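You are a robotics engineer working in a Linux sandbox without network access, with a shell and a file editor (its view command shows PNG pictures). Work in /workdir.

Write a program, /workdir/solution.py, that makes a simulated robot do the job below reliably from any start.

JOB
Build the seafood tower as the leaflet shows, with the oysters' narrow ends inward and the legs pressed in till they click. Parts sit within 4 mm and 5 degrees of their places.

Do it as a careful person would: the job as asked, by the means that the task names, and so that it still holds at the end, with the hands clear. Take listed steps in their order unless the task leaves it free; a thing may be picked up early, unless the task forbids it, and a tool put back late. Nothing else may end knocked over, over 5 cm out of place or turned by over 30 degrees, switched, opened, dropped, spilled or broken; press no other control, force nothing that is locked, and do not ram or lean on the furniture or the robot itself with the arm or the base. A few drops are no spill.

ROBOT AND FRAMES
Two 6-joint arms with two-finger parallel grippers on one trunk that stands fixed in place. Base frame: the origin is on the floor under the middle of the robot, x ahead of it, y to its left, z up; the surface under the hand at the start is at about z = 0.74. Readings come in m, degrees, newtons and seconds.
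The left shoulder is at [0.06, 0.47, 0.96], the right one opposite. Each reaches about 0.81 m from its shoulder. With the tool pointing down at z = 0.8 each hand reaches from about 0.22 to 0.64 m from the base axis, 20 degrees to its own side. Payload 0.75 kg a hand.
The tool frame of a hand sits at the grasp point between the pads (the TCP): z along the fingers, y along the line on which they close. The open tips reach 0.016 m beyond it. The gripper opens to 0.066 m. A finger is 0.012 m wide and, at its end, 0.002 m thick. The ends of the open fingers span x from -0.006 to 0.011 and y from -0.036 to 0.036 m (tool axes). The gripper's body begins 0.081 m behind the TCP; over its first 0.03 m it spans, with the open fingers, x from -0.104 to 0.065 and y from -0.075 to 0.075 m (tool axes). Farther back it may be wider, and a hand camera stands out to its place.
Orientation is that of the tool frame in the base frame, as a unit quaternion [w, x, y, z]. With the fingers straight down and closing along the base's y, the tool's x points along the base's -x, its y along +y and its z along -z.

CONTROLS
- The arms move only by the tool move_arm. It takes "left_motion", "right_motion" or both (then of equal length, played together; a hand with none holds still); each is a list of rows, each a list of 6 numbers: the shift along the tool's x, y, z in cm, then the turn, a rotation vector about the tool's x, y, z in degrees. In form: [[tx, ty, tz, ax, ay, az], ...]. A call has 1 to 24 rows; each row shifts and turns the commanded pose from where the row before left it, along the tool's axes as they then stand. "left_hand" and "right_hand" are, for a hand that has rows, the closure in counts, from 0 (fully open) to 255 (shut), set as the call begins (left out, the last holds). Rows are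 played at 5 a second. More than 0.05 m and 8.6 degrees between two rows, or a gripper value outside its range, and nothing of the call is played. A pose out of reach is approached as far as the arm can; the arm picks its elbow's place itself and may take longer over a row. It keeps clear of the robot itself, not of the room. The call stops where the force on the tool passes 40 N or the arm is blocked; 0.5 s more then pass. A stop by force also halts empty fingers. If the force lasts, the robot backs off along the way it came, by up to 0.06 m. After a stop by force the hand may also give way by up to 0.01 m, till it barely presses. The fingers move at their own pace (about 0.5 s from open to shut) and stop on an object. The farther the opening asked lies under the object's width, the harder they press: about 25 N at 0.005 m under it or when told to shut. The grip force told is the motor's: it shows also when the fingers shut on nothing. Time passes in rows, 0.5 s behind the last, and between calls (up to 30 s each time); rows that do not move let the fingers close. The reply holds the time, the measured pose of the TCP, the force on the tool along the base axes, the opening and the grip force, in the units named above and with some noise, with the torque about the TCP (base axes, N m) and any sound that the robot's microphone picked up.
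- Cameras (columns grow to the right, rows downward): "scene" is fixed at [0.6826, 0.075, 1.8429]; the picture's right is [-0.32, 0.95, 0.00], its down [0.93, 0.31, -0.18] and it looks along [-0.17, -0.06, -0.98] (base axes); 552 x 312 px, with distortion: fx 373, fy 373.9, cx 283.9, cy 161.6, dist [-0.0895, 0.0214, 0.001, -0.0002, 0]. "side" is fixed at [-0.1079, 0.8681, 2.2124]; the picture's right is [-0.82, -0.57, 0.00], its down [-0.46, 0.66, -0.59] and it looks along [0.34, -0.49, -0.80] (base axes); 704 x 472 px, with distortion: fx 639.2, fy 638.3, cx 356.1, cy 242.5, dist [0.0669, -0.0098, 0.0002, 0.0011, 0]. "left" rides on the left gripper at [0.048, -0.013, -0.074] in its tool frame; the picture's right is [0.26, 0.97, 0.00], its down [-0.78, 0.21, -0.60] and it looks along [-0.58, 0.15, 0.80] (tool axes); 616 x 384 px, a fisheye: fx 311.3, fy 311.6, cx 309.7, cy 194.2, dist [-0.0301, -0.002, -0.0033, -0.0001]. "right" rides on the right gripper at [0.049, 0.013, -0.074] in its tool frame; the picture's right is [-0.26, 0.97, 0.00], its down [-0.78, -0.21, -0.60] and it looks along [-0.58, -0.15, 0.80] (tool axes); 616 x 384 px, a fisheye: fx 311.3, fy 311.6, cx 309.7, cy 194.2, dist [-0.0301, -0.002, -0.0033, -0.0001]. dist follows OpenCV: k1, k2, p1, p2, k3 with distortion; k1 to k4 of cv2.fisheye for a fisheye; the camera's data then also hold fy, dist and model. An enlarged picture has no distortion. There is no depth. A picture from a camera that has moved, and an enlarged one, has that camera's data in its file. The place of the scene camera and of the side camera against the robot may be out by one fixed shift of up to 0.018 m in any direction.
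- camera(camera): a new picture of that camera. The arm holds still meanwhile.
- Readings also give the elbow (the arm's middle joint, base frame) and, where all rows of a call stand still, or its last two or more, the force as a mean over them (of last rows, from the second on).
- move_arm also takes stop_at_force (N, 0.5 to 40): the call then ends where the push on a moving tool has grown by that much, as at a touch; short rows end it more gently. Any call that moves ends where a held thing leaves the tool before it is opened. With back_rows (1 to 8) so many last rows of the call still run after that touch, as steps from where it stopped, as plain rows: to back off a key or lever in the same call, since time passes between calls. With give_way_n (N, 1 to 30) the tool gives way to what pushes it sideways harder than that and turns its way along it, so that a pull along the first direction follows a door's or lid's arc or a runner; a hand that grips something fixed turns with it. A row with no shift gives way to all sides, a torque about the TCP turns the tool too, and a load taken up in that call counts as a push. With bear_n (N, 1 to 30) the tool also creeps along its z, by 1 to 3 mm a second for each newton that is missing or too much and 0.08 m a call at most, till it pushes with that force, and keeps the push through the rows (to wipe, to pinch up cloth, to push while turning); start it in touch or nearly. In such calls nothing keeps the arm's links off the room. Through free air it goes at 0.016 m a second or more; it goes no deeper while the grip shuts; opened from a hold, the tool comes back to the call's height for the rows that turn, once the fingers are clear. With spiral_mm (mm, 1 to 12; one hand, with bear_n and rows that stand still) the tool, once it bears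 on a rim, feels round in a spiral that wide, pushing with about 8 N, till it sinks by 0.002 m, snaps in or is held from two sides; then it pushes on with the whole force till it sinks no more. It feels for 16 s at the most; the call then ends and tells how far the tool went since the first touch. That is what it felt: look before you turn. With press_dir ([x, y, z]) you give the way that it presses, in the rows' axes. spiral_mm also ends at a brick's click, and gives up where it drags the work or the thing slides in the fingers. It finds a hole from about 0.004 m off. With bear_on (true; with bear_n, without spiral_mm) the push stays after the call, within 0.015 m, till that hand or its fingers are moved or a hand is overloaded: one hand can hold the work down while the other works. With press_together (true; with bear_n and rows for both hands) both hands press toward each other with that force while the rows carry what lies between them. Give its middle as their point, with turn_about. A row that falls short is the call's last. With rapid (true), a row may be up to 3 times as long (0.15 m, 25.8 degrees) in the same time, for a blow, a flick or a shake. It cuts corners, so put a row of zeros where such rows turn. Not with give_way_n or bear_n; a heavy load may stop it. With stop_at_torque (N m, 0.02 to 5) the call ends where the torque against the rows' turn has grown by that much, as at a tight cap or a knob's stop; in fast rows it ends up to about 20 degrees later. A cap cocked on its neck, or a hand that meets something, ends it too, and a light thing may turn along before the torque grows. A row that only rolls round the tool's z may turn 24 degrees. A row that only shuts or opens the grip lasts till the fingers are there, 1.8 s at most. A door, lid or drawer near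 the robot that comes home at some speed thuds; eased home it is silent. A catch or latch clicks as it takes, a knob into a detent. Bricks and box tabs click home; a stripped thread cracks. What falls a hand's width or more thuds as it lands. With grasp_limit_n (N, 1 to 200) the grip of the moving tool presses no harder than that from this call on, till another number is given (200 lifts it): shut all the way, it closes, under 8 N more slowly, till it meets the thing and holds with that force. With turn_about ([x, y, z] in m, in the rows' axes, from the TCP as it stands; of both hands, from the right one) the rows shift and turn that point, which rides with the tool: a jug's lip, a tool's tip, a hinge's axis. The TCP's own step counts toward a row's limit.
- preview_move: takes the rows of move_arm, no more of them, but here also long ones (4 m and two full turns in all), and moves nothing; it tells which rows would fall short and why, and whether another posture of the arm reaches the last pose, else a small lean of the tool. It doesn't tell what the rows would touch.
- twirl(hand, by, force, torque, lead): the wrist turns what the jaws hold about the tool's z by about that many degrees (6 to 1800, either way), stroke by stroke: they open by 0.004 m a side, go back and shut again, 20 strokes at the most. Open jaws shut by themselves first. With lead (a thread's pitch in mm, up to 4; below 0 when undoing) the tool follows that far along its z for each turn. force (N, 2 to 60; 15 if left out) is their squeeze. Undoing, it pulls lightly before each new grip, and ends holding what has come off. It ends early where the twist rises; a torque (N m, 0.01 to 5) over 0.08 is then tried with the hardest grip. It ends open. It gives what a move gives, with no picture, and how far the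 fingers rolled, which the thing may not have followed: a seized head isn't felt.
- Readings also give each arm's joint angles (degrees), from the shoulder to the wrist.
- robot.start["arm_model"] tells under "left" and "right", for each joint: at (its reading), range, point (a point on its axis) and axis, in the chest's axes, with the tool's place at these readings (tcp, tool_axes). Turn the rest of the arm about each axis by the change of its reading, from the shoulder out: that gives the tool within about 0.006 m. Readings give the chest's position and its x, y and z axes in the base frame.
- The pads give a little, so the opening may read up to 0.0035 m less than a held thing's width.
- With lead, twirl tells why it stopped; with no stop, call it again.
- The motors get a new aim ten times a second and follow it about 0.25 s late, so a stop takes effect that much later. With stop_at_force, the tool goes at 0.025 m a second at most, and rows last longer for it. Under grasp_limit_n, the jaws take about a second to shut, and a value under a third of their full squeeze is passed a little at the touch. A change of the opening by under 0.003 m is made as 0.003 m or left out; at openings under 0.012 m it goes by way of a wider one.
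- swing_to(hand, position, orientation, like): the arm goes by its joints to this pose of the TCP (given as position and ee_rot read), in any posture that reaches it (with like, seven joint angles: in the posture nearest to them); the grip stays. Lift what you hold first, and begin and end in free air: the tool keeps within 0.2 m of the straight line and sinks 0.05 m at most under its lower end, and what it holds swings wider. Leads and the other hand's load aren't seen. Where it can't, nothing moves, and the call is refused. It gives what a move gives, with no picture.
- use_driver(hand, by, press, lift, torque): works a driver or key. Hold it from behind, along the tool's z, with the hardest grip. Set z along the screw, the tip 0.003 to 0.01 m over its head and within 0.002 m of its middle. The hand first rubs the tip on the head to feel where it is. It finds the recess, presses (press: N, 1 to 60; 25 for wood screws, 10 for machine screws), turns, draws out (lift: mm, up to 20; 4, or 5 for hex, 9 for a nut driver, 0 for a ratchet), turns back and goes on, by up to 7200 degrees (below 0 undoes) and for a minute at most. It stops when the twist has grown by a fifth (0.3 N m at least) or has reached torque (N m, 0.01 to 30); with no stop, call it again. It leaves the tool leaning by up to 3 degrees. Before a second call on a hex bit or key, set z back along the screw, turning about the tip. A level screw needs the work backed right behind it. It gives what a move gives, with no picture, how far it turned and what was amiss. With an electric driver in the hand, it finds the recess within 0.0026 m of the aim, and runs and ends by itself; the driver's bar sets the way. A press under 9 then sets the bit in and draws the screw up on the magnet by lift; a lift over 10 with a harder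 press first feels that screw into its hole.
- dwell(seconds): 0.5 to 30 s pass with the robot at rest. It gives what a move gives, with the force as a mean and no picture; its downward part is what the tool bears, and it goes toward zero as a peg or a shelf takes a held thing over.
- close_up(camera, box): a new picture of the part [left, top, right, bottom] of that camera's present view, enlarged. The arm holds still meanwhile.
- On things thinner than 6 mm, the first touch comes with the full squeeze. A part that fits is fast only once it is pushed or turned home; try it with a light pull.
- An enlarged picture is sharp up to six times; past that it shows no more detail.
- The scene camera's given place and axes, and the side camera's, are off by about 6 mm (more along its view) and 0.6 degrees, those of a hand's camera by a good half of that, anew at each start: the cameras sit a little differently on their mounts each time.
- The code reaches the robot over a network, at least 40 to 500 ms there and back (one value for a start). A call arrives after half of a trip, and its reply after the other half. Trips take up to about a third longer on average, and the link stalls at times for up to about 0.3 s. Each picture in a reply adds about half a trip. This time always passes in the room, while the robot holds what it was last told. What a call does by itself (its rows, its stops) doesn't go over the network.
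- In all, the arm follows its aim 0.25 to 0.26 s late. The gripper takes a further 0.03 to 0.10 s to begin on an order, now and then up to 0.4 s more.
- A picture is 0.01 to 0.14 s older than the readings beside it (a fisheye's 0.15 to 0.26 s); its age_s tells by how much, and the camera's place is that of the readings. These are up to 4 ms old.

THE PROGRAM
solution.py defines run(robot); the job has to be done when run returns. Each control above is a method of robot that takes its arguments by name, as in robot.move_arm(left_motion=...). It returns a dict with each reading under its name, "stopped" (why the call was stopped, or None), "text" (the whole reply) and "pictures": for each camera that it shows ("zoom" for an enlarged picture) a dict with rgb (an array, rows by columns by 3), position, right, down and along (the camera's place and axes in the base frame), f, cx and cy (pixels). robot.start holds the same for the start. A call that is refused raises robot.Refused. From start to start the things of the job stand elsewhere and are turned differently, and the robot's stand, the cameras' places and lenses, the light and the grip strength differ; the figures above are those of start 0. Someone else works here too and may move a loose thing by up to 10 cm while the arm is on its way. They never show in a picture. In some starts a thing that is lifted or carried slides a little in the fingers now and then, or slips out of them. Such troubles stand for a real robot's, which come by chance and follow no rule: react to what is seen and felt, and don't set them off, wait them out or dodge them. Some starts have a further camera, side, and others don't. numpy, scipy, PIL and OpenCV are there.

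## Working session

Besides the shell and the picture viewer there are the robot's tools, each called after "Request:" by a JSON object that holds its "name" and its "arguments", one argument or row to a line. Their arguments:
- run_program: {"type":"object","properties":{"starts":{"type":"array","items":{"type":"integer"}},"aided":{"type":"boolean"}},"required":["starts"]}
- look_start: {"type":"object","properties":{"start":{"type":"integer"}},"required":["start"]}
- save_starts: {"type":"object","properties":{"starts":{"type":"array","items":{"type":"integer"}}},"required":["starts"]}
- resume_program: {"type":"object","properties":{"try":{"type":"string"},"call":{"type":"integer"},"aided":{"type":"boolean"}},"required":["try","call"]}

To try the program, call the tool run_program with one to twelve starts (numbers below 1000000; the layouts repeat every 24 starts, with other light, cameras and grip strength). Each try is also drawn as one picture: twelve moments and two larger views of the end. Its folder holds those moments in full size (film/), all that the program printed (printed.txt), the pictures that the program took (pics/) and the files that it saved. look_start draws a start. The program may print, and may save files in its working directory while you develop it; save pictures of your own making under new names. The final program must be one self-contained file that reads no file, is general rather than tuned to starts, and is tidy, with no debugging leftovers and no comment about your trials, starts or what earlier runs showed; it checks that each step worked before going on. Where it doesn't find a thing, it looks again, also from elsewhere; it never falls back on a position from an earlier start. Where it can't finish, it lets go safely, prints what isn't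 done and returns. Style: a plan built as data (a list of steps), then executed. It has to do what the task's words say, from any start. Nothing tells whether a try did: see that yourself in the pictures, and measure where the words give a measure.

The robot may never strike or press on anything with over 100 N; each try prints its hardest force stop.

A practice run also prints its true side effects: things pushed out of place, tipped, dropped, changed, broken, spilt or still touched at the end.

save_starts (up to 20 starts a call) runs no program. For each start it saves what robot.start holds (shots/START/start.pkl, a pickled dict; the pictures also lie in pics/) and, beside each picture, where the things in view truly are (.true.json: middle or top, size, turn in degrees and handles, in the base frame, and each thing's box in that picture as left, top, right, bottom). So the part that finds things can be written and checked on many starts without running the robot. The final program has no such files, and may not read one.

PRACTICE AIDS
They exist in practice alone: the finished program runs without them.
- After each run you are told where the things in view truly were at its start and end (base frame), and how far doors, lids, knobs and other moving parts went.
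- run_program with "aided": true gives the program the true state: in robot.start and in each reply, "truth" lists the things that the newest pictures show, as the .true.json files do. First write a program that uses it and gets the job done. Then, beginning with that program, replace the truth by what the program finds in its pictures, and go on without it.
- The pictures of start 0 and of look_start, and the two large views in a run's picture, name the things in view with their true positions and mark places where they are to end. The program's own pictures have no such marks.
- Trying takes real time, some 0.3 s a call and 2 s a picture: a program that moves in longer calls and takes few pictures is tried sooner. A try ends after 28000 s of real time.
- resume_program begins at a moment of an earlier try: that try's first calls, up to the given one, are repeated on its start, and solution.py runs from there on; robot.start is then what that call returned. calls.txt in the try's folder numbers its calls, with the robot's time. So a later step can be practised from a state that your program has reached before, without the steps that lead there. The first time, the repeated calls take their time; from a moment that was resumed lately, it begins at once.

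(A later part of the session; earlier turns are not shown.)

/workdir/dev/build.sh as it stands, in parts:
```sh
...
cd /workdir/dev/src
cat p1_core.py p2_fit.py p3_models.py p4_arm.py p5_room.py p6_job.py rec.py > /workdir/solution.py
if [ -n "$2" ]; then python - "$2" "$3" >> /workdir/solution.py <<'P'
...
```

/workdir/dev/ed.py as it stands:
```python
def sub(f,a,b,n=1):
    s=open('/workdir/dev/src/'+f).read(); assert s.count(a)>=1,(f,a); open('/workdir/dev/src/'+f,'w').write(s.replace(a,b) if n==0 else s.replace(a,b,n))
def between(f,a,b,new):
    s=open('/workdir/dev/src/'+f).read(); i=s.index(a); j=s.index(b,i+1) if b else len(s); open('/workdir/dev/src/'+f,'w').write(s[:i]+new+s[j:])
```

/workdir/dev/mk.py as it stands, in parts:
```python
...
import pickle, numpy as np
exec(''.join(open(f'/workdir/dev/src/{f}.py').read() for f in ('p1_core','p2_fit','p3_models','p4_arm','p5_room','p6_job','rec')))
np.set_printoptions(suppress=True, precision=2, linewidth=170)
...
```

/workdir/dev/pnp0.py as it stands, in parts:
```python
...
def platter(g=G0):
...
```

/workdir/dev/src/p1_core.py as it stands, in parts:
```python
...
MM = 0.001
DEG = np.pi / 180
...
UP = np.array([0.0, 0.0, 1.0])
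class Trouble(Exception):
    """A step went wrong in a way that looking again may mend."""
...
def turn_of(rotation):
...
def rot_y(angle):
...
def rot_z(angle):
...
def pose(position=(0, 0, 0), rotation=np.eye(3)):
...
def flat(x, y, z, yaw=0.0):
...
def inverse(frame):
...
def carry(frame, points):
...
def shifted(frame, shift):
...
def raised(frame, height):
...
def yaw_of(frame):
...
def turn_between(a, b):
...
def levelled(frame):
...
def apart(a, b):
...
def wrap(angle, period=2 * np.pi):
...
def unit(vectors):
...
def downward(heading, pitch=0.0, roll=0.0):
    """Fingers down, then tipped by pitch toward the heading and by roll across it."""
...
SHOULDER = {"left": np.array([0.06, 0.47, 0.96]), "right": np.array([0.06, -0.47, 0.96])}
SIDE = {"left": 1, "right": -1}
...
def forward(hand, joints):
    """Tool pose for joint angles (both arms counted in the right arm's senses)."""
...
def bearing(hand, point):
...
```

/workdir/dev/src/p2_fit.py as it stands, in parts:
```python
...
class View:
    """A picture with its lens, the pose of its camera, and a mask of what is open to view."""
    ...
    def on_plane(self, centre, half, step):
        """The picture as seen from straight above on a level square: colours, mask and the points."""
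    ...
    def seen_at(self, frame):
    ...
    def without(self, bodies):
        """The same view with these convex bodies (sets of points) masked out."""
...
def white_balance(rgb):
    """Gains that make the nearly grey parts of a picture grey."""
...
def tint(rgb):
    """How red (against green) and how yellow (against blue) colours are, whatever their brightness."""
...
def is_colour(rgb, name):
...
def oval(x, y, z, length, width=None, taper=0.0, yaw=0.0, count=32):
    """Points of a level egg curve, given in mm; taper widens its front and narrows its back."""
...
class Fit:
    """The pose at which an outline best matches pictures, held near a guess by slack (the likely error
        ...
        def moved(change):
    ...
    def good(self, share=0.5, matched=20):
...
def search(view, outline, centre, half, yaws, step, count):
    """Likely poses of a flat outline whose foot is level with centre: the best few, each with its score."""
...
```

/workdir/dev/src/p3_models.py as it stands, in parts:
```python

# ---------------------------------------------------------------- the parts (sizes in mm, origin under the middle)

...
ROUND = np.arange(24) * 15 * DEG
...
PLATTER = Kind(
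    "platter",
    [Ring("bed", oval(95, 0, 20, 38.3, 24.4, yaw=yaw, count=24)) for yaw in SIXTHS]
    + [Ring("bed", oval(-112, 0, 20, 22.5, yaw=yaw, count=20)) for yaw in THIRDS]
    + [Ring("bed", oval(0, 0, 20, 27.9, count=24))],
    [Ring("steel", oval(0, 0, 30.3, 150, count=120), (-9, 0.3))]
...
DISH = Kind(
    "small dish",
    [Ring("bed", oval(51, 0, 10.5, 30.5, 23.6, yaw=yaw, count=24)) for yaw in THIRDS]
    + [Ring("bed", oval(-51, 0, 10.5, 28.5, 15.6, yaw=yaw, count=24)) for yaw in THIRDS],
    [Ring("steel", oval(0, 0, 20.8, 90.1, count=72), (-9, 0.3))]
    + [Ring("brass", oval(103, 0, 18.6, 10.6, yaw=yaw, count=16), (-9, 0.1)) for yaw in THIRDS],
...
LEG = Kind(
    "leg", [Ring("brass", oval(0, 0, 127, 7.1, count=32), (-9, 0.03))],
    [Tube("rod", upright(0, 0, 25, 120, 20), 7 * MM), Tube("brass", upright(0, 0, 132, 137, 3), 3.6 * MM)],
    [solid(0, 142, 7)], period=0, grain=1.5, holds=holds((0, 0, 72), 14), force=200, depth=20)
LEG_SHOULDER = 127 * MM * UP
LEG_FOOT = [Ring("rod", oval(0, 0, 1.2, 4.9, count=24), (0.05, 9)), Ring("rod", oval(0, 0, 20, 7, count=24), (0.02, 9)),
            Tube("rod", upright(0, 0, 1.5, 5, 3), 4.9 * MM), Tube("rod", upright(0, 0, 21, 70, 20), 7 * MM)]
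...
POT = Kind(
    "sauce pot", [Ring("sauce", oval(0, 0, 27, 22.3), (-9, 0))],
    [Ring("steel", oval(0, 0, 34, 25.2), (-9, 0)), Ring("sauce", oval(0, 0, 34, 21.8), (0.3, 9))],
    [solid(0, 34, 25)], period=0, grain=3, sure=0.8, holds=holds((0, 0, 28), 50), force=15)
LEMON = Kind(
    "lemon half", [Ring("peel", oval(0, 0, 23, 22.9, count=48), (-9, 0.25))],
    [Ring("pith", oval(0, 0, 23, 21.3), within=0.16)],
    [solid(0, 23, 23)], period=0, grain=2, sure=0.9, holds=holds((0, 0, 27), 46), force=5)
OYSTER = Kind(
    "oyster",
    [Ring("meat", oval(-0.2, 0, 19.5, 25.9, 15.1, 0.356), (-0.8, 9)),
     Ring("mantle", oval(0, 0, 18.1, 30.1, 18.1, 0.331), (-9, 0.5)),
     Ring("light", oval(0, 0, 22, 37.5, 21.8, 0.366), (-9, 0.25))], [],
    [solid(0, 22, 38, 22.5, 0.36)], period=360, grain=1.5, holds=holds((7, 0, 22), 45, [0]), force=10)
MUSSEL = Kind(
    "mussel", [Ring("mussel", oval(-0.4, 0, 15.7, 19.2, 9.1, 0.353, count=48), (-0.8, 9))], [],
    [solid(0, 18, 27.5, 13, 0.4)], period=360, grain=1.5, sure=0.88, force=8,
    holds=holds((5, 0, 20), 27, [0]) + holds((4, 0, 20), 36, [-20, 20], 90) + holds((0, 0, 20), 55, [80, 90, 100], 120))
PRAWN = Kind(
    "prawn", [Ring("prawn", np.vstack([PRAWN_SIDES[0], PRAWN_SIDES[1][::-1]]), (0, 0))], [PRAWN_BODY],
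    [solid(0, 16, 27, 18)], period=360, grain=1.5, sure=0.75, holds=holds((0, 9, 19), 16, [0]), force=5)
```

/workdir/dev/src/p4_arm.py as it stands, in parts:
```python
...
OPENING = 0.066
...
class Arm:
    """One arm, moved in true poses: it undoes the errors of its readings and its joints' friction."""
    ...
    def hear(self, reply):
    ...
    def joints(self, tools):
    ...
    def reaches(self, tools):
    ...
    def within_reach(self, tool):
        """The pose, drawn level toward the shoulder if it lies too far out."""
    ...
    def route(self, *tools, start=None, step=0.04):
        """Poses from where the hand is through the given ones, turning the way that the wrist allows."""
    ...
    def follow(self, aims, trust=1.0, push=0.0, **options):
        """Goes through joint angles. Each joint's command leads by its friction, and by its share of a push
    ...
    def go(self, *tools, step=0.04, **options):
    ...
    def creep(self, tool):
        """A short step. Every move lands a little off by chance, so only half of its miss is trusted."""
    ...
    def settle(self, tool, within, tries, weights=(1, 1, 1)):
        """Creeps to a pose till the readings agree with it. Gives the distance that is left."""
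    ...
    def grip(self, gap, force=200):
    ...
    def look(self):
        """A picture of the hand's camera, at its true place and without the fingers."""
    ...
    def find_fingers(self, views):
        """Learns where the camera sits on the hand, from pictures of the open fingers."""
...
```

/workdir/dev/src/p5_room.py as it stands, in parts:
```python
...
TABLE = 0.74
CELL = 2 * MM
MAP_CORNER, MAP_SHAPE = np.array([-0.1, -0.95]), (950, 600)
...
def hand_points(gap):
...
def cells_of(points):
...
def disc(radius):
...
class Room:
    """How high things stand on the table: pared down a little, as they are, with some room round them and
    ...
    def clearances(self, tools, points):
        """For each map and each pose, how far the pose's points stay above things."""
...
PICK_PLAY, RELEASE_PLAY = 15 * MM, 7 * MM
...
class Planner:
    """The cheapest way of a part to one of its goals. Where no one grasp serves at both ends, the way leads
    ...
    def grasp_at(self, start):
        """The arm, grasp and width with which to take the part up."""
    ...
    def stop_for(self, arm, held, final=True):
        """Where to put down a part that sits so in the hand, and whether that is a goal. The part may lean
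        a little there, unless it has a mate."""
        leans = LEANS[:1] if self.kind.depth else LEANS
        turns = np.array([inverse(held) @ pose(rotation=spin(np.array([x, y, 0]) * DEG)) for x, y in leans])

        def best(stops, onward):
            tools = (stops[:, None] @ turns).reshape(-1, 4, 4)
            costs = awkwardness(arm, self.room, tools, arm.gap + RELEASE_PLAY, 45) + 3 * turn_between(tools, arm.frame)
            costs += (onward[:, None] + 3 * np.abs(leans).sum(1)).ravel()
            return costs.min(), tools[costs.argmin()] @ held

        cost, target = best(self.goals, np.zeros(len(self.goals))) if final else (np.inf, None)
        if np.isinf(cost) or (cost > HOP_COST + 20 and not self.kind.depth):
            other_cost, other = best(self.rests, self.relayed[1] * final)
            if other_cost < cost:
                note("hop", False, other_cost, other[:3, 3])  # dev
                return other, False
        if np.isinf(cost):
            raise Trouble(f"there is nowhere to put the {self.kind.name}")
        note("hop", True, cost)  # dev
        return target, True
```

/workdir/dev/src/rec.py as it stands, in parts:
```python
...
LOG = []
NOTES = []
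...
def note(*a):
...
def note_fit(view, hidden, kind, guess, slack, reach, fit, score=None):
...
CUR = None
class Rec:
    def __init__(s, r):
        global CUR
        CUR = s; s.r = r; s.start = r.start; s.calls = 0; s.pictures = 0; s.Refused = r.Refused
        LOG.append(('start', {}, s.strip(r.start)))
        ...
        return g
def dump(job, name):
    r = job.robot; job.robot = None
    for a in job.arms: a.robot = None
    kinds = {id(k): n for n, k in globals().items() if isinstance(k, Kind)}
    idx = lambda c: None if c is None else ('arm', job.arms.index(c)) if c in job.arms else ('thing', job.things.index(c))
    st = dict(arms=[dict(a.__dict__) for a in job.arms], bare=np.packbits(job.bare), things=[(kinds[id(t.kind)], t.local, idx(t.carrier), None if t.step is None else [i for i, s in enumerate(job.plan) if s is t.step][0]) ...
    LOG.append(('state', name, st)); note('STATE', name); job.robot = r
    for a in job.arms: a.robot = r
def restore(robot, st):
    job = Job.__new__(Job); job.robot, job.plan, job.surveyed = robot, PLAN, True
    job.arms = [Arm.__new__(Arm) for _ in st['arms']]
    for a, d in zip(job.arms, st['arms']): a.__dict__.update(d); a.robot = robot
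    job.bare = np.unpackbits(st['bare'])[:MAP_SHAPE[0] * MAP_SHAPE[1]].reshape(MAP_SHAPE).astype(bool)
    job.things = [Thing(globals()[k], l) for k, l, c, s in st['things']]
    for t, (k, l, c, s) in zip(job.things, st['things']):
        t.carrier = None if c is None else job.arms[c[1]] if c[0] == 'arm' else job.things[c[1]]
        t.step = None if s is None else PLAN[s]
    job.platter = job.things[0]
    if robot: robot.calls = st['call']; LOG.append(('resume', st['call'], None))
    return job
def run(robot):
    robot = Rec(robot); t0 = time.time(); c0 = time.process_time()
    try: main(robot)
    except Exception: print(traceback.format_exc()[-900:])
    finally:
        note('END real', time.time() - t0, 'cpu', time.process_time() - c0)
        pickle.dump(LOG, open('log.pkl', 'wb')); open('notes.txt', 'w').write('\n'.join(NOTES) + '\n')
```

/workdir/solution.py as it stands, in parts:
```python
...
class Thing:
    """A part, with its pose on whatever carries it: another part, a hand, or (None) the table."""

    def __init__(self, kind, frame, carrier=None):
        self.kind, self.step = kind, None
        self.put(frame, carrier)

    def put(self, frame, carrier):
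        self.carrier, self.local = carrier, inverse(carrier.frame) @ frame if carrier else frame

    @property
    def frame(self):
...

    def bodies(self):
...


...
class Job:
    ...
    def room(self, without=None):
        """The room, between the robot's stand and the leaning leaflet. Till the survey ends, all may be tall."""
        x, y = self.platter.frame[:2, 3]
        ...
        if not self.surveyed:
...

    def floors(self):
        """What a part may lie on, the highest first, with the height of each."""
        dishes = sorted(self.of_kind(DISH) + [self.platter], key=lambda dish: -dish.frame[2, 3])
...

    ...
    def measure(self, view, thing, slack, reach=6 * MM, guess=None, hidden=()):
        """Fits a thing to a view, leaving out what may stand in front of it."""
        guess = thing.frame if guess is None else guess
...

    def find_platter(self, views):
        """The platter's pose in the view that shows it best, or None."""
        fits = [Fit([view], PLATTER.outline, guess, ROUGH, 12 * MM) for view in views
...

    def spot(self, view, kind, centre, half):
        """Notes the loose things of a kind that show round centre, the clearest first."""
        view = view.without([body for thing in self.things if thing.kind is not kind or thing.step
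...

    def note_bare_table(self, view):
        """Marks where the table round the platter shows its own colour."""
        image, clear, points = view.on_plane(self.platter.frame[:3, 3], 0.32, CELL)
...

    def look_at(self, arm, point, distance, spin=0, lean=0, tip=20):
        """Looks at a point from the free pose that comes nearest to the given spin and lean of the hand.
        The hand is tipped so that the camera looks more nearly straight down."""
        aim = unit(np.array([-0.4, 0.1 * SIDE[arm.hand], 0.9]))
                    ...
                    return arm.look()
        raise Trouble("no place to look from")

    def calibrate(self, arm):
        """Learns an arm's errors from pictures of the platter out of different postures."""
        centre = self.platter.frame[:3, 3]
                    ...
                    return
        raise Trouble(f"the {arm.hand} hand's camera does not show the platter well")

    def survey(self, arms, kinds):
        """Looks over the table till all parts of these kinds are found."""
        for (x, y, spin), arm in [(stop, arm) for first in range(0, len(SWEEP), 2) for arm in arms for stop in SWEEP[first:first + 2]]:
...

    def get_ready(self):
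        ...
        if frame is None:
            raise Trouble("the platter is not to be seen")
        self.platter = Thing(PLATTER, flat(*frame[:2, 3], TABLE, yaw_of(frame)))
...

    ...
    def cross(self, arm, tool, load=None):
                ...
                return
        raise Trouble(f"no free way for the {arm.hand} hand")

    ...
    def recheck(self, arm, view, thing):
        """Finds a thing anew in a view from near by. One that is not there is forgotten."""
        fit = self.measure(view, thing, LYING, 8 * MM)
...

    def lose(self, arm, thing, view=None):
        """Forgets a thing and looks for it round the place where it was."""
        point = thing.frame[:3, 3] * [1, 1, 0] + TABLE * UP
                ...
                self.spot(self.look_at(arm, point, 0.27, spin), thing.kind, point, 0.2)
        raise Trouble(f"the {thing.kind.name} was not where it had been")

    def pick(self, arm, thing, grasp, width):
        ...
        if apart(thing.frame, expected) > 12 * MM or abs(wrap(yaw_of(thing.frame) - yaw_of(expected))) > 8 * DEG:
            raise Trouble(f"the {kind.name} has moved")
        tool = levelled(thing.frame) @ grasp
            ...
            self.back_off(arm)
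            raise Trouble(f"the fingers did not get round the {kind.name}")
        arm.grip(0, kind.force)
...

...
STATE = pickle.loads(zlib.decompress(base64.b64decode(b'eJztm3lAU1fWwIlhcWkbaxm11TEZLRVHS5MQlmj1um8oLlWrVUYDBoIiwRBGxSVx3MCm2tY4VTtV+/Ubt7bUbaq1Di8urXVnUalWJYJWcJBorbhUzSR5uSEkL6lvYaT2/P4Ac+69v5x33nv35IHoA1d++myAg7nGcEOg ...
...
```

```bash
cd /workdir/dev; python - <<'E'
from ed import *
sub('p5_room.py','''        turns = np.array([inverse(held) @ pose(rotation=spin(np.array([x, y, 0]) * DEG)) for x, y in leans])
''','''        grasp = inverse(held)
        turns = np.array([pose(rotation=spin(grasp[:3, :2] @ lean * DEG)) @ grasp for lean in leans])
''')
E
cat > src/p6_job.py <<'E'


# ---------------------------------------------------------------- the scene

class Thing:
    """A part, with its pose on whatever carries it: another part, a hand, or (None) the table."""

    def __init__(self, kind, frame, carrier=None):
        self.kind, self.step = kind, None
        self.taken_from, self.gripped = frame, 0.0
        self.put(frame, carrier)

    def put(self, frame, carrier):
        self.carrier, self.local = carrier, inverse(carrier.frame) @ frame if carrier else frame

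    @property
    def frame(self):
        return self.carrier.frame @ self.local if self.carrier else self.local

    @property
    def held(self):
        return isinstance(self.carrier, Arm)

    def bodies(self):
        return [carry(self.frame, body) for body in self.kind.solids]


# Likely errors of a pose: mm along and degrees about its axes.
ROUGH = (20, 20, 20, 5, 5, 5)
FOUND = (6, 6, 2.5, 1.5, 1.5, 10)
LYING = (6, 6, 2.5, 1, 1, 10)
STANDING = (3, 3, 2, 0.5, 0.5, 1)
UPRIGHT = (8, 8, 0.7, 0.01, 0.01, 0.01)
WOBBLY = (0.5, 0.5, 1.5, 3, 3, 0.01)
HELD = (3, 3, 3, 5, 5, 5)
HELD_ROD = (1.5, 1.5, 2, 4, 4, 0.01)
BED_HEIGHT = {PLATTER: 20 * MM, DISH: 10.5 * MM}
BED_RADIUS = {PLATTER: 141 * MM, DISH: 84 * MM}
TRAY, TALLEST = TABLE + 3 * MM, 0.15
STAND_FRONT, STAND_TOP, TRUNK_FRONT = 0.197, 0.785, 0.142
# Points to look at, ahead of the platter and to the hand's side, and the spin of the hand for each.
SWEEP = [[(-0.06, 0.32, 0), (0.1, 0.32, 0)], [(0, 0.42, 70), (0.2, 0.3, -45)], [(-0.1, 0.24, -60), (0.1, 0.24, -90)],
         [(0.18, 0.42, 20), (-0.1, 0.42, 30)], [(0, 0.05, 0), (0, 0.3, 120)], [(0.05, 0.55, 0)]]


class Scene:
    """Knows what stands where, takes the hands about among it, and looks."""

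    def __init__(self, robot, counts):
        self.robot, self.counts = robot, counts
        self.arms = [Arm(robot, hand) for hand in ("right", "left")]
        self.things, self.platter, self.surveyed = [], None, False
        self.bare = np.zeros(MAP_SHAPE, bool)
        self.caution = 0.0

    def of_kind(self, kind):
        return [thing for thing in self.things if thing.kind is kind]

    def load_of(self, arm):
        return next((thing for thing in self.things if thing.carrier is arm), None)

    def lacking(self):
        return [kind for kind, count in self.counts.items() if len(self.of_kind(kind)) < count]

    def nearest_arm(self, frame):
        return min(self.arms, key=lambda arm: np.linalg.norm(frame[:3, 3] - SHOULDER[arm.hand]) + bool(self.load_of(arm)))

    def room(self, without=None):
        """The room, between the robot's stand and the leaning leaflet. Till the survey ends, all may be tall."""
        x, y = self.platter.frame[:2, 3]
        groups = [thing.bodies() for thing in self.things if thing is not without and not thing.held]
        slab = np.array([(0, -1, 0), (2, -1, 0), (2, 0, 0), (0, 0, 0)])
        groups.append([slab + [x + 0.23 + 0.018 * i, y + 0.2, TABLE + 0.05 * (i + 1)] for i in range(6)])
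        over_stand = pose((0.25, 0, 0.78), downward(0))
        margin = self.caution + max(0.25 - forward(arm.hand, arm.joints(over_stand))[0, 3] for arm in self.arms)
        groups.append([slab * [-1, 2, 1] + [STAND_FRONT + margin, 1, STAND_TOP + self.caution]])
        if not self.surveyed:
            groups.append([slab * 3 + [-1, 1, TABLE + TALLEST]])
        return Room(groups, TRUNK_FRONT + margin)

    def floors(self):
        """What a part may lie on, the highest first, with the height of each."""
        dishes = sorted(self.of_kind(DISH) + [self.platter], key=lambda dish: -dish.frame[2, 3])
        return [(dish, dish.frame[2, 3] + BED_HEIGHT[dish.kind]) for dish in dishes if not dish.held] + [(None, TRAY)]

    def floor_under(self, frame):
        return next(floor for floor, height in self.floors() if floor is None or (
            apart(floor.frame, frame) < BED_RADIUS[floor.kind] and frame[2, 3] > height - 12 * MM))

    def rests(self, room, thing):
        """Free places where a thing can wait for another grasp: its own, and those that suit both arms best."""
        centre, spots = self.platter.frame[:3, 3], []
        footprint = np.vstack([oval(0, 0, 0, (thing.kind.radius / MM + 3) * share, count=24) for share in (0.2, 0.6, 1)])
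        bare = cv2.morphologyEx(self.bare.astype(np.uint8), cv2.MORPH_CLOSE, disc(4 * MM))
        for x in np.arange(-0.24, 0.24, 0.01):
            for y in np.arange(-0.24, 0.3, 0.01):
                on_platter = np.hypot(x, y) < BED_RADIUS[PLATTER]
                spot = centre + [x, y, BED_HEIGHT[PLATTER] * on_platter]
                columns, rows = cells_of(footprint + spot).T
                if room.tight[rows, columns].max() < spot[2] + MM and (on_platter or bare[rows, columns].all()):
                    spots.append(spot)
        spots.sort(key=lambda spot: max(np.linalg.norm(spot - shoulder) for shoulder in SHOULDER.values()))
        chosen = [(thing.taken_from if thing.held else thing.frame)[:3, 3]]
        for spot in [] if thing.kind.depth else spots:
            if len(chosen) < 7 and all(np.linalg.norm(spot - other) > 0.025 for other in chosen):
                chosen.append(spot)
        return [pose(spot, rot_z(yaw)) for spot in chosen for yaw in (ROUND[::4] if thing.kind in (POT, LEMON) else ROUND)]

    # ------------------------------------------------------------ moving

    def travel(self, arm, tool, gap=None):
        """Takes a hand to a pose, once the other hand is out of the way."""
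        for other in self.arms:
            if other is not arm:
                self.park(other)
        self.cross(arm, arm.within_reach(tool), gap)

    def park(self, arm):
        if not arm.parked:
            self.cross(arm, pose((0.33, 0.44 * SIDE[arm.hand], 0.99 + 0.03 * bool(self.load_of(arm))), downward(0)))
            arm.parked = True

    def cross(self, arm, tool, gap=None):
        """Goes up, across and down, as low as is safe."""
        room, start, load = self.room(), arm.frame, self.load_of(arm)
        points = hand_points(round(max(arm.gap, gap or 0), 3))
        if load:
            points = np.vstack([points] + [carry(load.local, body) for body in load.kind.solids])
        for height in np.arange(min(start[2, 3], tool[2, 3]), 1.2, 0.01):
            over = [arm.within_reach(raised(end, max(height - end[2, 3], 0))) for end in (start, tool)]
            across = np.array([over[0]] + arm.route(*over, start=over[0], step=0.015))
            if arm.reaches(across[1:]).all() and room.clearances(across, points)[3].min() > 8 * MM:
                corners = [over[0]] * bool(height > start[2, 3]) + [over[1]] * bool(height > tool[2, 3])
                if gap and abs(gap - arm.gap) > 2 * MM:
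                    arm.go(*corners[:-1] or [over[1]]) if False else None
                arm.go(*corners, tool)
                if gap and abs(gap - arm.gap) > 2 * MM:
                    arm.grip(gap)
                return
        raise Trouble(f"no free way for the {arm.hand} hand")

    # ------------------------------------------------------------ looking

    def look_at(self, arm, point, distance, spin=0, lean=0, tip=20):
        """Looks at a point from the free pose that comes nearest to the given spin and lean of the hand.
        The hand is tipped so that the camera looks more nearly straight down."""
        aim = unit(np.array([-0.4, 0.1 * SIDE[arm.hand], 0.9]))
        heading, room = bearing(arm.hand, point), self.room()
        options = [(s, t) for s in range(-165, 166, 15) for t in range(-30, 51, 5)]
        options.sort(key=lambda option: abs(option[0] - spin) + 2.5 * abs(option[1] - lean))
        for extra in (0, 0.05, 0.1, 0.2):
            for s, t in options:
                rotation = downward(heading, t * DEG) @ rot_z(s * DEG) @ rot_y(tip * DEG)
                tool = pose(point - rotation @ (aim * (distance + extra) + arm.mount[:3, 3]), rotation)
                if arm.reaches(tool) and room.clearances(tool, hand_points(OPENING)).min() > 15 * MM:
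                    self.travel(arm, tool)
                    return arm.look()
        raise Trouble("no place to look from")

    def measure(self, view, thing, slack, reach=6 * MM, guess=None, hidden=(), outline=None):
        """Fits a thing to a view, leaving out what may stand in front of it."""
        guess, outline = thing.frame if guess is None else guess, outline or thing.kind.outline
        level = guess[2, 3] + outline[0].points[0, 2] + 12 * MM
        hidden = [*hidden] + [body for other in self.things if other is not thing
                              for body in other.bodies() if body[:, 2].max() > level]
        if thing.kind is LEG and slack in (FOUND, LYING):
            slack = UPRIGHT
        fit = Fit([view.without(hidden)], outline, guess, slack, reach, inverse(thing.local)[:3, 3] * thing.held)
        note_fit(view, hidden, thing.kind, guess, slack, reach, fit)  # dev
        return fit

    def find_platter(self, views):
        """The platter's pose in the view that shows it best, or None."""
        fits = [Fit([view], PLATTER.outline, guess, ROUGH, 12 * MM) for view in views
                for _, guess in search(view, PLATTER.face, np.array([0.45, 0, TABLE]), 0.45,
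                                       np.arange(-60, 60, 4) * DEG, PLATTER.grain, 2)]
        best = max(fits, key=lambda fit: fit.matched * fit.share)
        return best.frame if best.good(0.4, 80) else None

    def spot(self, view, kind, centre, half):
        """Notes the loose things of a kind that show round centre, the clearest first."""
        view = view.without([body for thing in self.things if thing.kind is not kind or thing.step
                             for body in thing.bodies() if np.ptp(body[:, 0]) < 0.1])
        candidates = []
        for floor, height in self.floors()[0 if self.surveyed and not kind.depth else -1:]:
            middle = np.array([*(centre if floor is None else floor.frame[:3, 3])[:2], height])
            if np.abs(middle - centre)[:2].max() > half + 0.1:
                continue
            yaws = np.arange(-kind.period / 2, kind.period / 2, 6 * DEG) if kind.period else [0.0]
            for score, guess in search(view, kind.face, middle, half if floor is None else 0.15, yaws, kind.grain, 14):
                if score > 0.25 and (kind is DISH or self.floor_under(raised(guess, 0.02 * (floor is None))) is floor):
                    fit = Fit([view], kind.outline, guess, UPRIGHT if kind is LEG else FOUND, 2.5 * kind.grain + 2 * MM)
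                    candidates.append((fit.matched * fit.share, flat(*fit.frame[:2, 3], height, yaw_of(fit.frame)), floor))
        seen = []
        for _, frame, floor in sorted(candidates, key=lambda candidate: -candidate[0]):
            known = [thing for thing in self.of_kind(kind) if apart(thing.frame, frame) < 25 * MM]
            thing = known[0] if known else Thing(kind, frame, floor)
            if thing.step or thing in seen:
                continue
            fit = self.measure(view, thing, FOUND, 3 * MM, frame, [body for other in seen for body in other.bodies()])
            steep = unit(view.frame[:3, 3] - frame[:3, 3])[2] > 0.72
            if steep and fit.shown > 0.75 and fit.good(kind.sure - 0.15 * bool(floor)):
                thing.put(levelled(fit.frame), floor)
                seen.append(thing)
                self.things += [thing] * (not known)

    def note_bare_table(self, view):
        """Marks where the table round the platter shows its own colour."""
        image, clear, points = view.on_plane(self.platter.frame[:3, 3], 0.32, CELL)
        blue = clear & is_colour(image, "counter")
        if blue.sum() > 500:
            red, yellow = tint(image)
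            blue &= np.hypot(red - np.median(red[blue]), yellow - np.median(yellow[blue])) < 0.15
            cells = cells_of(points[blue])
            self.bare[cells[:, 1], cells[:, 0]] = True

    def calibrate(self, arm):
        """Learns an arm's errors from pictures of the platter out of different postures."""
        centre = self.platter.frame[:3, 3]
        toward = (SHOULDER[arm.hand] - centre) * [1, 1, 0]
        point = centre + unit(toward) * max(np.linalg.norm(toward) - 0.58, 0.02)
        views, sightings = [], []
        for spin, lean, distance in [(0, 0, 0.32), (-80, 0, 0.26), (-15, 30, 0.3), (80, 0, 0.26), (20, -20, 0.26),
                                     (-45, 10, 0.3), (45, 10, 0.3), (0, 10, 0.36)]:
            view = self.look_at(arm, point, distance, spin, lean, tip=0)
            fit = Fit([view], PLATTER.outline, self.platter.frame, ROUGH, 10 * MM)
            if not fit.good(0.7, 100):
                guess = self.find_platter([view])
                if guess is None:
                    continue
                thirds = wrap(yaw_of(self.platter.frame) - yaw_of(guess)) / PLATTER.period
                if abs(thirds - round(thirds)) > 0.125:
                    continue
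                fit = Fit([view], PLATTER.outline, guess @ flat(0, 0, 0, PLATTER.period * round(thirds)), ROUGH, 4 * MM)
            note_fit(view, [], PLATTER, self.platter.frame, ROUGH, 10 * MM, fit)  # dev
            if fit.good(0.55, 100):
                views.append(view)
                sightings.append((arm.reading, inverse(view.frame) @ fit.frame))
                self.note_bare_table(view.seen_at(self.platter.frame @ inverse(sightings[-1][1])))
                arm.calibrate(sightings, self.platter.frame)
                if len(views) >= 5 and arm.find_fingers(views):
                    arm.mount = arm.calibrate(sightings, self.platter.frame)
                    return
        raise Trouble(f"the {arm.hand} hand's camera does not show the platter well")

    def survey(self, kinds):
        """Looks over the table till all parts of these kinds are found."""
        for arm, (x, y, spin) in [(arm, stop) for stops in SWEEP for arm in self.arms[::-1] for stop in stops]:
            wanted = [kind for kind in self.lacking() if kind in kinds]
            if not wanted:
                return
            point = self.platter.frame[:3, 3] + [x, y * SIDE[arm.hand], 0]
            view = self.look_at(arm, point, 0.33, spin * SIDE[arm.hand])
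            for kind in wanted:
                self.spot(view, kind, point, 0.25)
            note("survey", arm.hand, x, y, [kind.name for kind in self.lacking()])  # dev

    def get_ready(self):
        pictures = self.robot.start["pictures"]
        frame = self.find_platter([View(picture, white_balance(picture["rgb"])) for picture in pictures.values()])
        if frame is None:
            raise Trouble("the platter is not to be seen")
        self.platter = Thing(PLATTER, flat(*frame[:2, 3], TABLE, yaw_of(frame)))
        self.things.append(self.platter)
        for arm in self.arms:
            self.calibrate(arm)
        self.survey(self.lacking())
        self.surveyed = True

    def recheck(self, arm, view, thing):
        """Finds a thing anew in a view from near by."""
        fit = self.measure(view, thing, LYING, 12 * MM if thing.kind is LEG else 8 * MM)
        if not fit.good(0.55):
            self.lose(arm, thing, view)
            raise Trouble(f"the {thing.kind.name} was not where it had been")
        thing.put(fit.frame, thing.carrier)

    def lose(self, arm, thing, view=None):
        """Forgets a thing and looks for it round the place where it was."""
        floor = self.floor_under(thing.frame)
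        point = np.array([*thing.frame[:2, 3], floor.frame[2, 3] if floor else TABLE])
        self.things.remove(thing)
        if view:
            self.spot(view, thing.kind, point, 0.15)
        for spin in (0, 75, -75):
            if thing.kind in self.lacking():
                self.spot(self.look_at(arm, point, 0.27, spin), thing.kind, point, 0.2)

    def locate(self, arm, base, spin=0):
        """Finds the platter or the dish anew from above, even if it has been moved. Gives the view."""
        for turn in (0, 70, -70):
            view = self.look_at(arm, base.frame[:3, 3], 0.3 if base is self.platter else 0.2, spin + turn)
            fit = self.measure(view, base, FOUND, 8 * MM)
            if not fit.good(0.6, 60):
                rim = base.kind.outline[len(base.kind.face):][:1]
                middle = search(view, rim, base.frame[:3, 3], 0.14, [0.0], base.kind.grain, 1)[0][1]
                fit = max((self.measure(view, base, FOUND, 8 * MM, middle @ flat(0, 0, 0, yaw_of(base.frame) + yaw))
                           for yaw in np.arange(-56, 57, 7) * DEG), key=lambda fit: fit.matched)
            if fit.good(0.5, 60):
                base.put(levelled(fit.frame), base.carrier)
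                return view.seen_at(base.frame @ inverse(fit.frame) @ view.frame)
        raise Trouble(f"the {base.kind.name} is not to be found")

    def sight(self, view, base):
        """Where the platter or the dish is for the hand that took this view. If too little of it shows,
        that is where it was."""
        fit = self.measure(view, base, STANDING, 6 * MM)
        if fit.good(0.4, 25):
            return fit.frame
        if fit.matched < 20 * fit.share:
            return base.frame
        self.locate(self.nearest_arm(base.frame), base)
        raise Trouble(f"the {base.kind.name} did not show where it should")

    def feel(self, view, thing):
        """Learns how a thing sits in the hand. Tells whether it showed."""
        slack, outline = (HELD_ROD, LEG_FOOT) if thing.kind is LEG else (HELD, None)
        fit = self.measure(view, thing, slack, 8 * MM, outline=outline)
        if not fit.good(0.6):
            guesses = [thing.carrier.frame @ pose((0, 0, slid), rot_y(pivot * DEG) @ rot_z(twist * DEG)) @ thing.local
                       for slid in (0, 6 * MM) for pivot in (0, -12, 12, -25, 25) for twist in (0, -15, 15)]
            other = max((self.measure(view, thing, slack, 6 * MM, guess, outline=outline) for guess in guesses),
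                        key=lambda fit: fit.matched)
            fit = other if other.matched > 1.25 * fit.matched else fit
        if fit.good(0.4, 15):
            note("held", (inverse(thing.frame) @ fit.frame)[:3, 3] / MM, turn_of((inverse(thing.frame) @ fit.frame)[:3, :3]) / DEG)  # dev
            thing.put(fit.frame, thing.carrier)
        return fit.good(0.4, 15)
E
cat > src/p7_job.py <<'E'


# ---------------------------------------------------------------- the job

TOLERANCE = np.array([4 * MM, 5 * DEG])
PIN_FORCES = (8, 15, 21, 26, 30, 33)
# Aims to try in turn for a peg that won't go in: mm toward the camera and across.
DITHER = [(0, 0), (0, 0), (2.5, 0), (-2.5, 0), (0, 2.5), (0, -2.5), (4, 0), (-4, 0)]


class Job(Scene):
    """The skills that the plan's steps call on."""

    def __init__(self, robot, plan):
        parts = [step.kind for step in plan if step.kind]
        super().__init__(robot, {kind: parts.count(kind) for kind in sorted(set(parts), key=lambda kind: -kind.radius)})
        self.plan, self.passed = plan, set()
        self.tries = dict.fromkeys(plan, 0)

    def undone(self):
        done = self.passed | {thing.step for thing in self.things}
        return [step for step in self.plan if step not in done]

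    def work(self):
        """Takes the first step that is not done, again and again. A check may find earlier ones undone."""
        self.get_ready()
        while self.undone():
            step = self.undone()[0]
            self.tries[step] += 1
            if self.tries[step] > 12:
                raise Trouble(f"gave up on: {step}")
            try:
                getattr(self, step.skill)(step)
            except Trouble as trouble:
                print(f"{step}: {trouble}")
                note("TROUBLE", trouble)  # dev
                self.recover(trouble)
            checkpoint(self, step)  # dev

    def recover(self, trouble):
        """Notes what the hands still hold after a mishap, and looks for what they have lost."""
        self.caution += 8 * MM * isinstance(trouble, Cramped)
        for arm in self.arms:
            thing = self.load_of(arm)
            if thing:
                arm.hear(self.robot.dwell(seconds=1))
                if arm.gap < 0.55 * thing.gripped:
                    thing.put(thing.frame, None)
                    arm.grip(OPENING / 2)
                    self.lose(arm, thing)

    def finish(self):
        """Puts back what a hand still holds, and takes the hands clear."""
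        for arm in sorted(self.arms, key=self.load_of.__call__ if False else lambda arm: arm.parked) if self.platter else []:
            thing = self.load_of(arm)
            try:
                if thing:
                    self.set_down(thing, self.bring(thing, self.planner(thing, []), final=False)[0])
                self.park(arm)
            except Trouble as trouble:
                print(f"the {arm.hand} hand could not be cleared: {trouble}")

    # ------------------------------------------------------------ taking and putting

    def choose(self, kind):
        """A loose thing of a kind: one that is in a hand, else the nearest."""
        if all(thing.step for thing in self.of_kind(kind)):
            self.survey([kind])
        loose = [thing for thing in self.of_kind(kind) if not thing.step]
        if not loose:
            raise Trouble(f"no {kind.name} is to be found")
        return min(loose, key=lambda thing: apart(thing.frame, self.platter.frame) - thing.held)

    def planner(self, thing, goals):
        room = self.room(thing)
        return Planner(self.arms, room, thing.kind, goals, self.rests(room, thing))

    def pick(self, thing, arm, grasp, width):
        kind, opening, expected = thing.kind, min(width + PICK_PLAY, OPENING), thing.frame
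        back = flat(0, 0, -0.055)
        if kind is LEG:
            view = self.look_at(arm, carry(expected, LEG_SHOULDER), 0.14)
        else:
            self.travel(arm, levelled(expected) @ grasp @ back, opening)
            view = arm.look()
        self.recheck(arm, view, thing)
        if apart(thing.frame, expected) > 14 * MM or abs(wrap(yaw_of(thing.frame) - yaw_of(expected))) > 8 * DEG:
            raise Trouble(f"the {kind.name} has moved")
        tool = levelled(thing.frame) @ grasp
        if kind is LEG:
            self.travel(arm, raised(tool, 0.095), opening)
            arm.go(raised(tool, 0.02))
        else:
            arm.settle(tool @ flat(0, 0, -0.024), 3 * MM, 2)
        arm.creep(tool @ flat(0, 0, -0.009))
        miss = arm.settle(tool, 1.8 * MM, 3)
        note("pick", miss / MM)  # dev
        if miss < 5 * MM:
            arm.grip(0, kind.force)
        note("gap", arm.gap / MM)  # dev
        if miss >= 5 * MM or not 0.4 * width < arm.gap < width + 8 * MM:
            arm.grip(opening)
            self.back_off(arm)
            raise Trouble(f"the fingers did not get round the {kind.name}")
        thing.taken_from, thing.gripped = levelled(thing.frame), arm.gap
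        thing.put(thing.frame, arm)
        arm.go(raised(arm.frame, 0.028), step=0.012)
        self.feel(arm.look(), thing)

    def bring(self, thing, planner, final=True):
        """Carries a thing over the best place for it. Gives its pose there, as this hand sees it, and whether
        that is a goal. A thing that doesn't show in the hand is only taken to a resting place."""
        arm, view = thing.carrier, None
        for _ in range(5):
            target, at_goal = planner.stop_for(arm, thing.local, final)
            hover = raised(target @ inverse(thing.local), 0.02 + thing.kind.depth)
            if thing.kind is LEG:
                hover = shifted(hover, 0.022 * hover[:3, 1] + 0.02 * unit(hover[:3, 0] * [1, 1, 0]))
            hover = arm.within_reach(hover)
            if view and apart(hover, arm.frame) < 0.015 and turn_between(hover, arm.frame) < 10 * DEG:
                base = self.floor_under(target)
                if base and thing.kind is not DISH:
                    target = self.sight(view, base) @ inverse(base.frame) @ target
                return target, at_goal
            self.travel(arm, hover)
            view = arm.look()
            final &= self.feel(view, thing)
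        raise Trouble(f"the {thing.kind.name} does not stay put in the hand")

    def lower(self, thing, target):
        """Brings a held thing straight down on a pose. Gives how far above it the thing was stopped."""
        arm, depth = thing.carrier, thing.kind.depth
        tool = target @ inverse(thing.local)
        arm.creep(raised(tool, depth + 10 * MM))
        for _ in range(3):
            miss = arm.settle(raised(tool, depth + 4 * MM), 1.5 * MM, 3, (1, 1, 0.3))
            arm.go(raised(tool, depth - (3 * MM if depth else 1 * MM)), trust=0)
            note("place", miss / MM, (arm.frame - tool)[:3, 3] / MM)  # dev
            if depth or apart(arm.frame, tool) < 2 * MM:
                break
        height, stalls = arm.frame[2, 3] - tool[2, 3], 0
        while depth and height > 0.5 * MM and stalls < 2:
            arm.follow([arm.joints(raised(tool, max(height - 5 * MM, -2 * MM)))], trust=0, push=2.5 * stalls + 1)
            stalls = stalls + 1 if arm.frame[2, 3] - tool[2, 3] > height - 1.2 * MM else 0
            height = arm.frame[2, 3] - tool[2, 3]
            note("down", (arm.frame - tool)[:3, 3] / MM, arm.force[2])  # dev
        if depth:
            arm.follow([arm.joints(raised(tool, height - 0.5 * MM))], trust=0)
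        return height

    def let_go(self, thing, frame):
        arm = thing.carrier
        thing.put(frame, self.floor_under(frame))
        arm.grip(arm.gap + RELEASE_PLAY + 2 * MM + 0.5 * thing.kind.depth)

    def back_off(self, arm):
        arm.go(arm.frame @ flat(0, 0, -0.03), arm.frame @ flat(0, 0, -0.055))

    def set_down(self, thing, target):
        arm = thing.carrier
        self.lower(thing, target)
        self.let_go(thing, flat(*thing.frame[:2, 3], target[2, 3], yaw_of(thing.frame)))
        self.back_off(arm)

    def fetch(self, step):
        """Takes a thing for a step one hop on its way. Gives it, with its pose at the goal once it hangs over that."""
        thing, base = self.choose(step.kind), self.of_kind(step.base)[0]
        planner = self.planner(thing, [base.frame @ step.place @ flat(0, 0, 0, turn) for turn in step.kind.turns])
        if not thing.held:
            self.pick(thing, *planner.grasp_at(levelled(thing.frame)))
        target, at_goal = self.bring(thing, planner)
        if not at_goal:
            self.set_down(thing, target)
            return thing, None
        if thing.kind.depth:
            toward, across = np.array(DITHER[(self.tries[step] - 1) % len(DITHER)]) * MM
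            target = shifted(target, toward * unit(thing.carrier.frame[:3, 0] * [1, 1, 0]) + across * thing.carrier.frame[:3, 1])
        return thing, target

    def misplacement(self, frame, step):
        """How far a pose on the step's base is off its place, as a part of what is allowed."""
        error = inverse(step.place) @ frame
        turn = abs(wrap(yaw_of(error), step.kind.period)) if step.kind.period else 0
        note("result", step.kind.name[:2], error[:3, 3] / MM, turn_of(error[:3, :3]) / DEG)  # dev
        return max([np.linalg.norm(error[:2, 3]), turn] / TOLERANCE)

    def verify(self, arm, view, thing, step):
        """Counts a step as done if a view from near by shows its thing in place. Later tries may come out looser."""
        base, thing.step = self.of_kind(step.base)[0], None
        seen = self.sight(view, base)
        self.recheck(arm, view, thing)
        thing.put(base.frame @ inverse(seen) @ thing.frame, base)
        if self.misplacement(thing.local, step) < min(0.63 + 0.04 * self.tries[step], 0.92):
            thing.step = step

    # ------------------------------------------------------------ the steps

    def lay(self, step):
        """Lays a thing on its bed."""
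        thing, target = self.fetch(step)
        if target is not None:
            arm = thing.carrier
            self.set_down(thing, target)
            self.verify(arm, arm.look(), thing, step)

    def plug(self, step):
        """Stands a leg in its socket and presses it in till it clicks."""
        leg, seat = self.fetch(step)
        if seat is None:
            return
        arm, seat = leg.carrier, levelled(seat)
        arm.sounds = ""
        height = self.lower(leg, seat)
        if height > 11 * MM:
            arm.go(raised(arm.frame, 0.035 - height), step=0.012)
            raise Trouble("the leg did not go into its socket")
        self.let_go(leg, raised(seat, 3 * MM))
        rotation = arm.frame[:3, :3]
        for _ in range(3):
            if not self.clicked(arm):
                self.press_home(arm, leg, seat, rotation)
        arm.go(raised(arm.frame, max(seat[2, 3] + 0.17 - arm.frame[2, 3], 0.02)))
        if not self.clicked(arm):
            raise Trouble("the leg did not click")
        leg.put(self.platter.frame @ step.place, self.platter)
        leg.step = step

    def clicked(self, arm):
        return "snap" in arm.sounds or "click" in arm.sounds

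    def press_home(self, arm, leg, seat, rotation):
        """The leg would slide through a grip on its rod, so the fingers take its pin and bear on its shoulder."""
        def on_shoulder(frame, height):
            return pose(carry(frame, LEG_SHOULDER) + height * UP - rotation @ [7 * MM, 0, 16 * MM], rotation)

        arm.go(on_shoulder(leg.frame, 12 * MM))
        fit = self.measure(arm.look(), leg, WOBBLY)
        standing = fit.frame if fit.good(0.5, 15) else leg.frame
        arm.settle(on_shoulder(standing, 3 * MM), 1.5 * MM, 3)
        arm.grip(0)
        note("pin", arm.gap / MM, (arm.frame - on_shoulder(seat, 0))[:3, 3] / MM)  # dev
        if 4 * MM < arm.gap < 10 * MM:
            tool = on_shoulder(seat, 0)
            for force in PIN_FORCES:
                height = arm.frame[2, 3] - tool[2, 3]
                arm.follow([arm.joints(raised(tool, height - 1 * MM))], trust=0, push=force)
                note("press", force, (arm.frame - tool)[:3, 3] / MM, arm.force)  # dev
                if self.clicked(arm) or height < -8 * MM or arm.force[2] > 33:
                    break
            arm.follow([arm.joints(raised(tool, arm.frame[2, 3] - tool[2, 3]))], trust=0)
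            note("off", (arm.frame - tool)[:3, 3] / MM, arm.force)  # dev
        arm.grip(OPENING / 2)

    def mount(self, step):
        """Sets the dish's eyes over the legs' pins."""
        if not self.choose(DISH).held:
            self.locate(self.nearest_arm(self.choose(DISH).frame), self.platter)
        dish, target = self.fetch(step)
        if target is None:
            return
        arm = dish.carrier
        self.lower(dish, target)
        if not (self.feel(arm.look(), dish) and self.seated(dish.frame, target)):
            arm.go(raised(arm.frame, 0.025), step=0.012)
            raise Trouble("the dish did not come down over the pins")
        self.let_go(dish, dish.frame)
        self.back_off(arm)
        self.recheck(arm, arm.look(), dish)
        if self.seated(dish.frame, target):
            dish.put(levelled(dish.frame), self.platter)
            dish.step = step

    def seated(self, frame, target):
        heights = carry(inverse(target) @ frame, oval(0, 0, 0, 103, count=3))[:, 2]
        note("seated", heights / MM, (inverse(target) @ frame)[:3, 3] / MM)  # dev
        return np.ptp(heights) < 6 * MM and heights.mean() < 6 * MM

    def check(self, step):
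        """Looks whether all that lies on a base is still in place: from above, then from near by if in doubt."""
        base = self.of_kind(step.base)[0]
        doubtful = [thing for thing in self.things if thing.step and thing.step.skill == "lay" and thing.carrier is base]
        arm = next((arm for arm in self.arms if not arm.parked), self.nearest_arm(base.frame))
        for spin in (0, 90 * SIDE[arm.hand]):
            if doubtful:
                view = self.locate(arm, base, spin)
                for thing in list(doubtful):
                    fit = self.measure(view, thing, LYING)
                    if fit.shown > 0.7 and fit.good(0.55) and self.misplacement(inverse(base.frame) @ fit.frame, thing.step) < 0.75:
                        doubtful.remove(thing)
        for thing in doubtful:
            arm = self.nearest_arm(thing.frame)
            self.tries[thing.step] += 3
            self.verify(arm, self.look_at(arm, thing.frame[:3, 3], 0.17), thing, thing.step)
        if all(thing.step for thing in doubtful):
            self.passed.add(step)


# ---------------------------------------------------------------- the plan

class Step:
    """A skill, used on the platter or the dish: to put a part at a place (mm, degrees) on it, or to check it."""

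    def __init__(self, skill, base, kind=None, at=(0, 0, 0), turn=0):
        self.skill, self.base, self.kind, self.turn = skill, base, kind, turn
        self.place = flat(0, 0, 0, turn * DEG) @ pose(np.array(at) * MM)

    def __str__(self):
        what = f"{self.kind.name} at {self.turn} degrees" if self.kind else "the parts"
        return f"{self.skill} {what} on the {self.base.name}"


PLAN = [
    Step("lay", PLATTER, POT, (0, 0, 20)),
    *[Step("lay", PLATTER, OYSTER, (95, 0, 20), turn) for turn in (330, 270, 30, 210, 90, 150)],
    Step("check", PLATTER),
    *[Step("lay", PLATTER, LEMON, (112, 0, 20), turn) for turn in (60, 300, 180)],
    Step("check", PLATTER),
    *[Step("plug", PLATTER, LEG, (103, 0, 20), turn) for turn in (0, 120, 240)],
    Step("check", PLATTER),
    Step("mount", PLATTER, DISH, (0, 0, 136)),
    *[Step("lay", DISH, PRAWN, (53.2, 1.5, 10.5), turn) for turn in (0, 240, 120)],
    Step("check", DISH),
    *[Step("lay", DISH, MUSSEL, (51, 0, 10.5), turn) for turn in (300, 60, 180)],
    Step("check", DISH),
]


def run(robot):
    job = Job(robot, PLAN)
    try:
        job.work()
    except (Trouble, robot.Refused) as trouble:
        print(f"stopping: {trouble}")
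    job.finish()
    for step in job.undone():
        print(f"not done: {step}")
E
python - <<'E'
from ed import *
sub('p6_job.py','''                if gap and abs(gap - arm.gap) > 2 * MM:
                    arm.go(*corners[:-1] or [over[1]]) if False else None
''','')
sub('p7_job.py','sorted(self.arms, key=self.load_of.__call__ if False else lambda arm: arm.parked)','sorted(self.arms, key=lambda arm: arm.parked)')
between('rec.py','def dump(',None,'''def dump(job, name):
    kinds = {id(k): n for n, k in globals().items() if isinstance(k, Kind)}
    idx = lambda c: None if c is None else ('arm', job.arms.index(c)) if c in job.arms else ('thing', job.things.index(c))
    st = dict(arms=[{k: v for k, v in a.__dict__.items() if k != 'robot'} for a in job.arms], bare=zlib.compress(np.packbits(job.bare).tobytes()), passed=[PLAN.index(s) for s in job.passed],
              things=[(kinds[id(t.kind)], t.local, idx(t.carrier), None if t.step is None else PLAN.index(t.step), t.taken_from, t.gripped) for t in job.things], call=job.robot.calls)
    LOG.append(('state', name, copy.deepcopy(st))); note('STATE', name)
def checkpoint(job, step):
    if CUR is not None: dump(job, CUR.calls)
def restore(robot, st, plan=None):
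    job = Job(robot, plan or PLAN); job.surveyed = True
    for a, d in zip(job.arms, st['arms']):
        a.__dict__.update(d); a.robot = robot
        if 'command' not in d or 'lag' in d: a.command = a.angles - d['lag']
    bare = st['bare'] if not isinstance(st['bare'], bytes) else np.frombuffer(zlib.decompress(st['bare']), np.uint8)
    job.bare = np.unpackbits(bare)[:MAP_SHAPE[0] * MAP_SHAPE[1]].reshape(MAP_SHAPE).astype(bool)
    job.things = [Thing(globals()[t[0]], t[1]) for t in st['things']]; job.passed = {PLAN[i] for i in st.get('passed', [])}
    for t, (k, l, c, s, *more) in zip(job.things, st['things']):
        t.carrier = None if c is None else job.arms[c[1]] if c[0] == 'arm' else job.things[c[1]]
        t.step = None if s is None else PLAN[s]
        if more: t.taken_from, t.gripped = more
    job.platter = job.things[0]; job.get_ready = lambda: None
    robot.calls = st['call']; LOG.append(('resume', st['call'], None))
    return job
def main(robot):
    job = restore(robot, STATE) if 'STATE' in globals() else Job(robot, PLAN)
    ready = job.get_ready
    def get_ready():
        ready()
        for t in job.things: note('thing', t.kind.name, t.frame[:3, 3] * 1000, yaw_of(t.frame) / DEG)
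        dump(job, 'ready'); setup(job)
    job.get_ready = get_ready
    try: job.work()
    except (Trouble, robot.Refused) as trouble: print(f"stopping: {trouble}")
    job.finish()
    if job.undone(): print('not done:', len(job.undone()), job.undone()[0])
def setup(job): pass
def run(robot):
    robot = Rec(robot); t0 = time.time(); c0 = time.process_time()
    try: main(robot)
    except Exception: print(traceback.format_exc()[-900:])
    finally:
        note('END real', time.time() - t0, 'cpu', time.process_time() - c0)
        pickle.dump(LOG, open('log.pkl', 'wb')); open('notes.txt', 'w').write('\\n'.join(NOTES) + '\\n')
''')
E
sed -i 's/p6_job.py rec.py/p6_job.py p7_job.py rec.py/' build.sh; sed -i "s/'p6_job','rec'/'p6_job','p7_job','rec'/" mk.py
echo "" > src/x_all.py
cat > src/x_top.py <<'E'
def setup(job): job.plan = PLAN[12:15] + PLAN[16:]
E
./build.sh x_top 012_start9 ready
```

```text
resume at call 61
```

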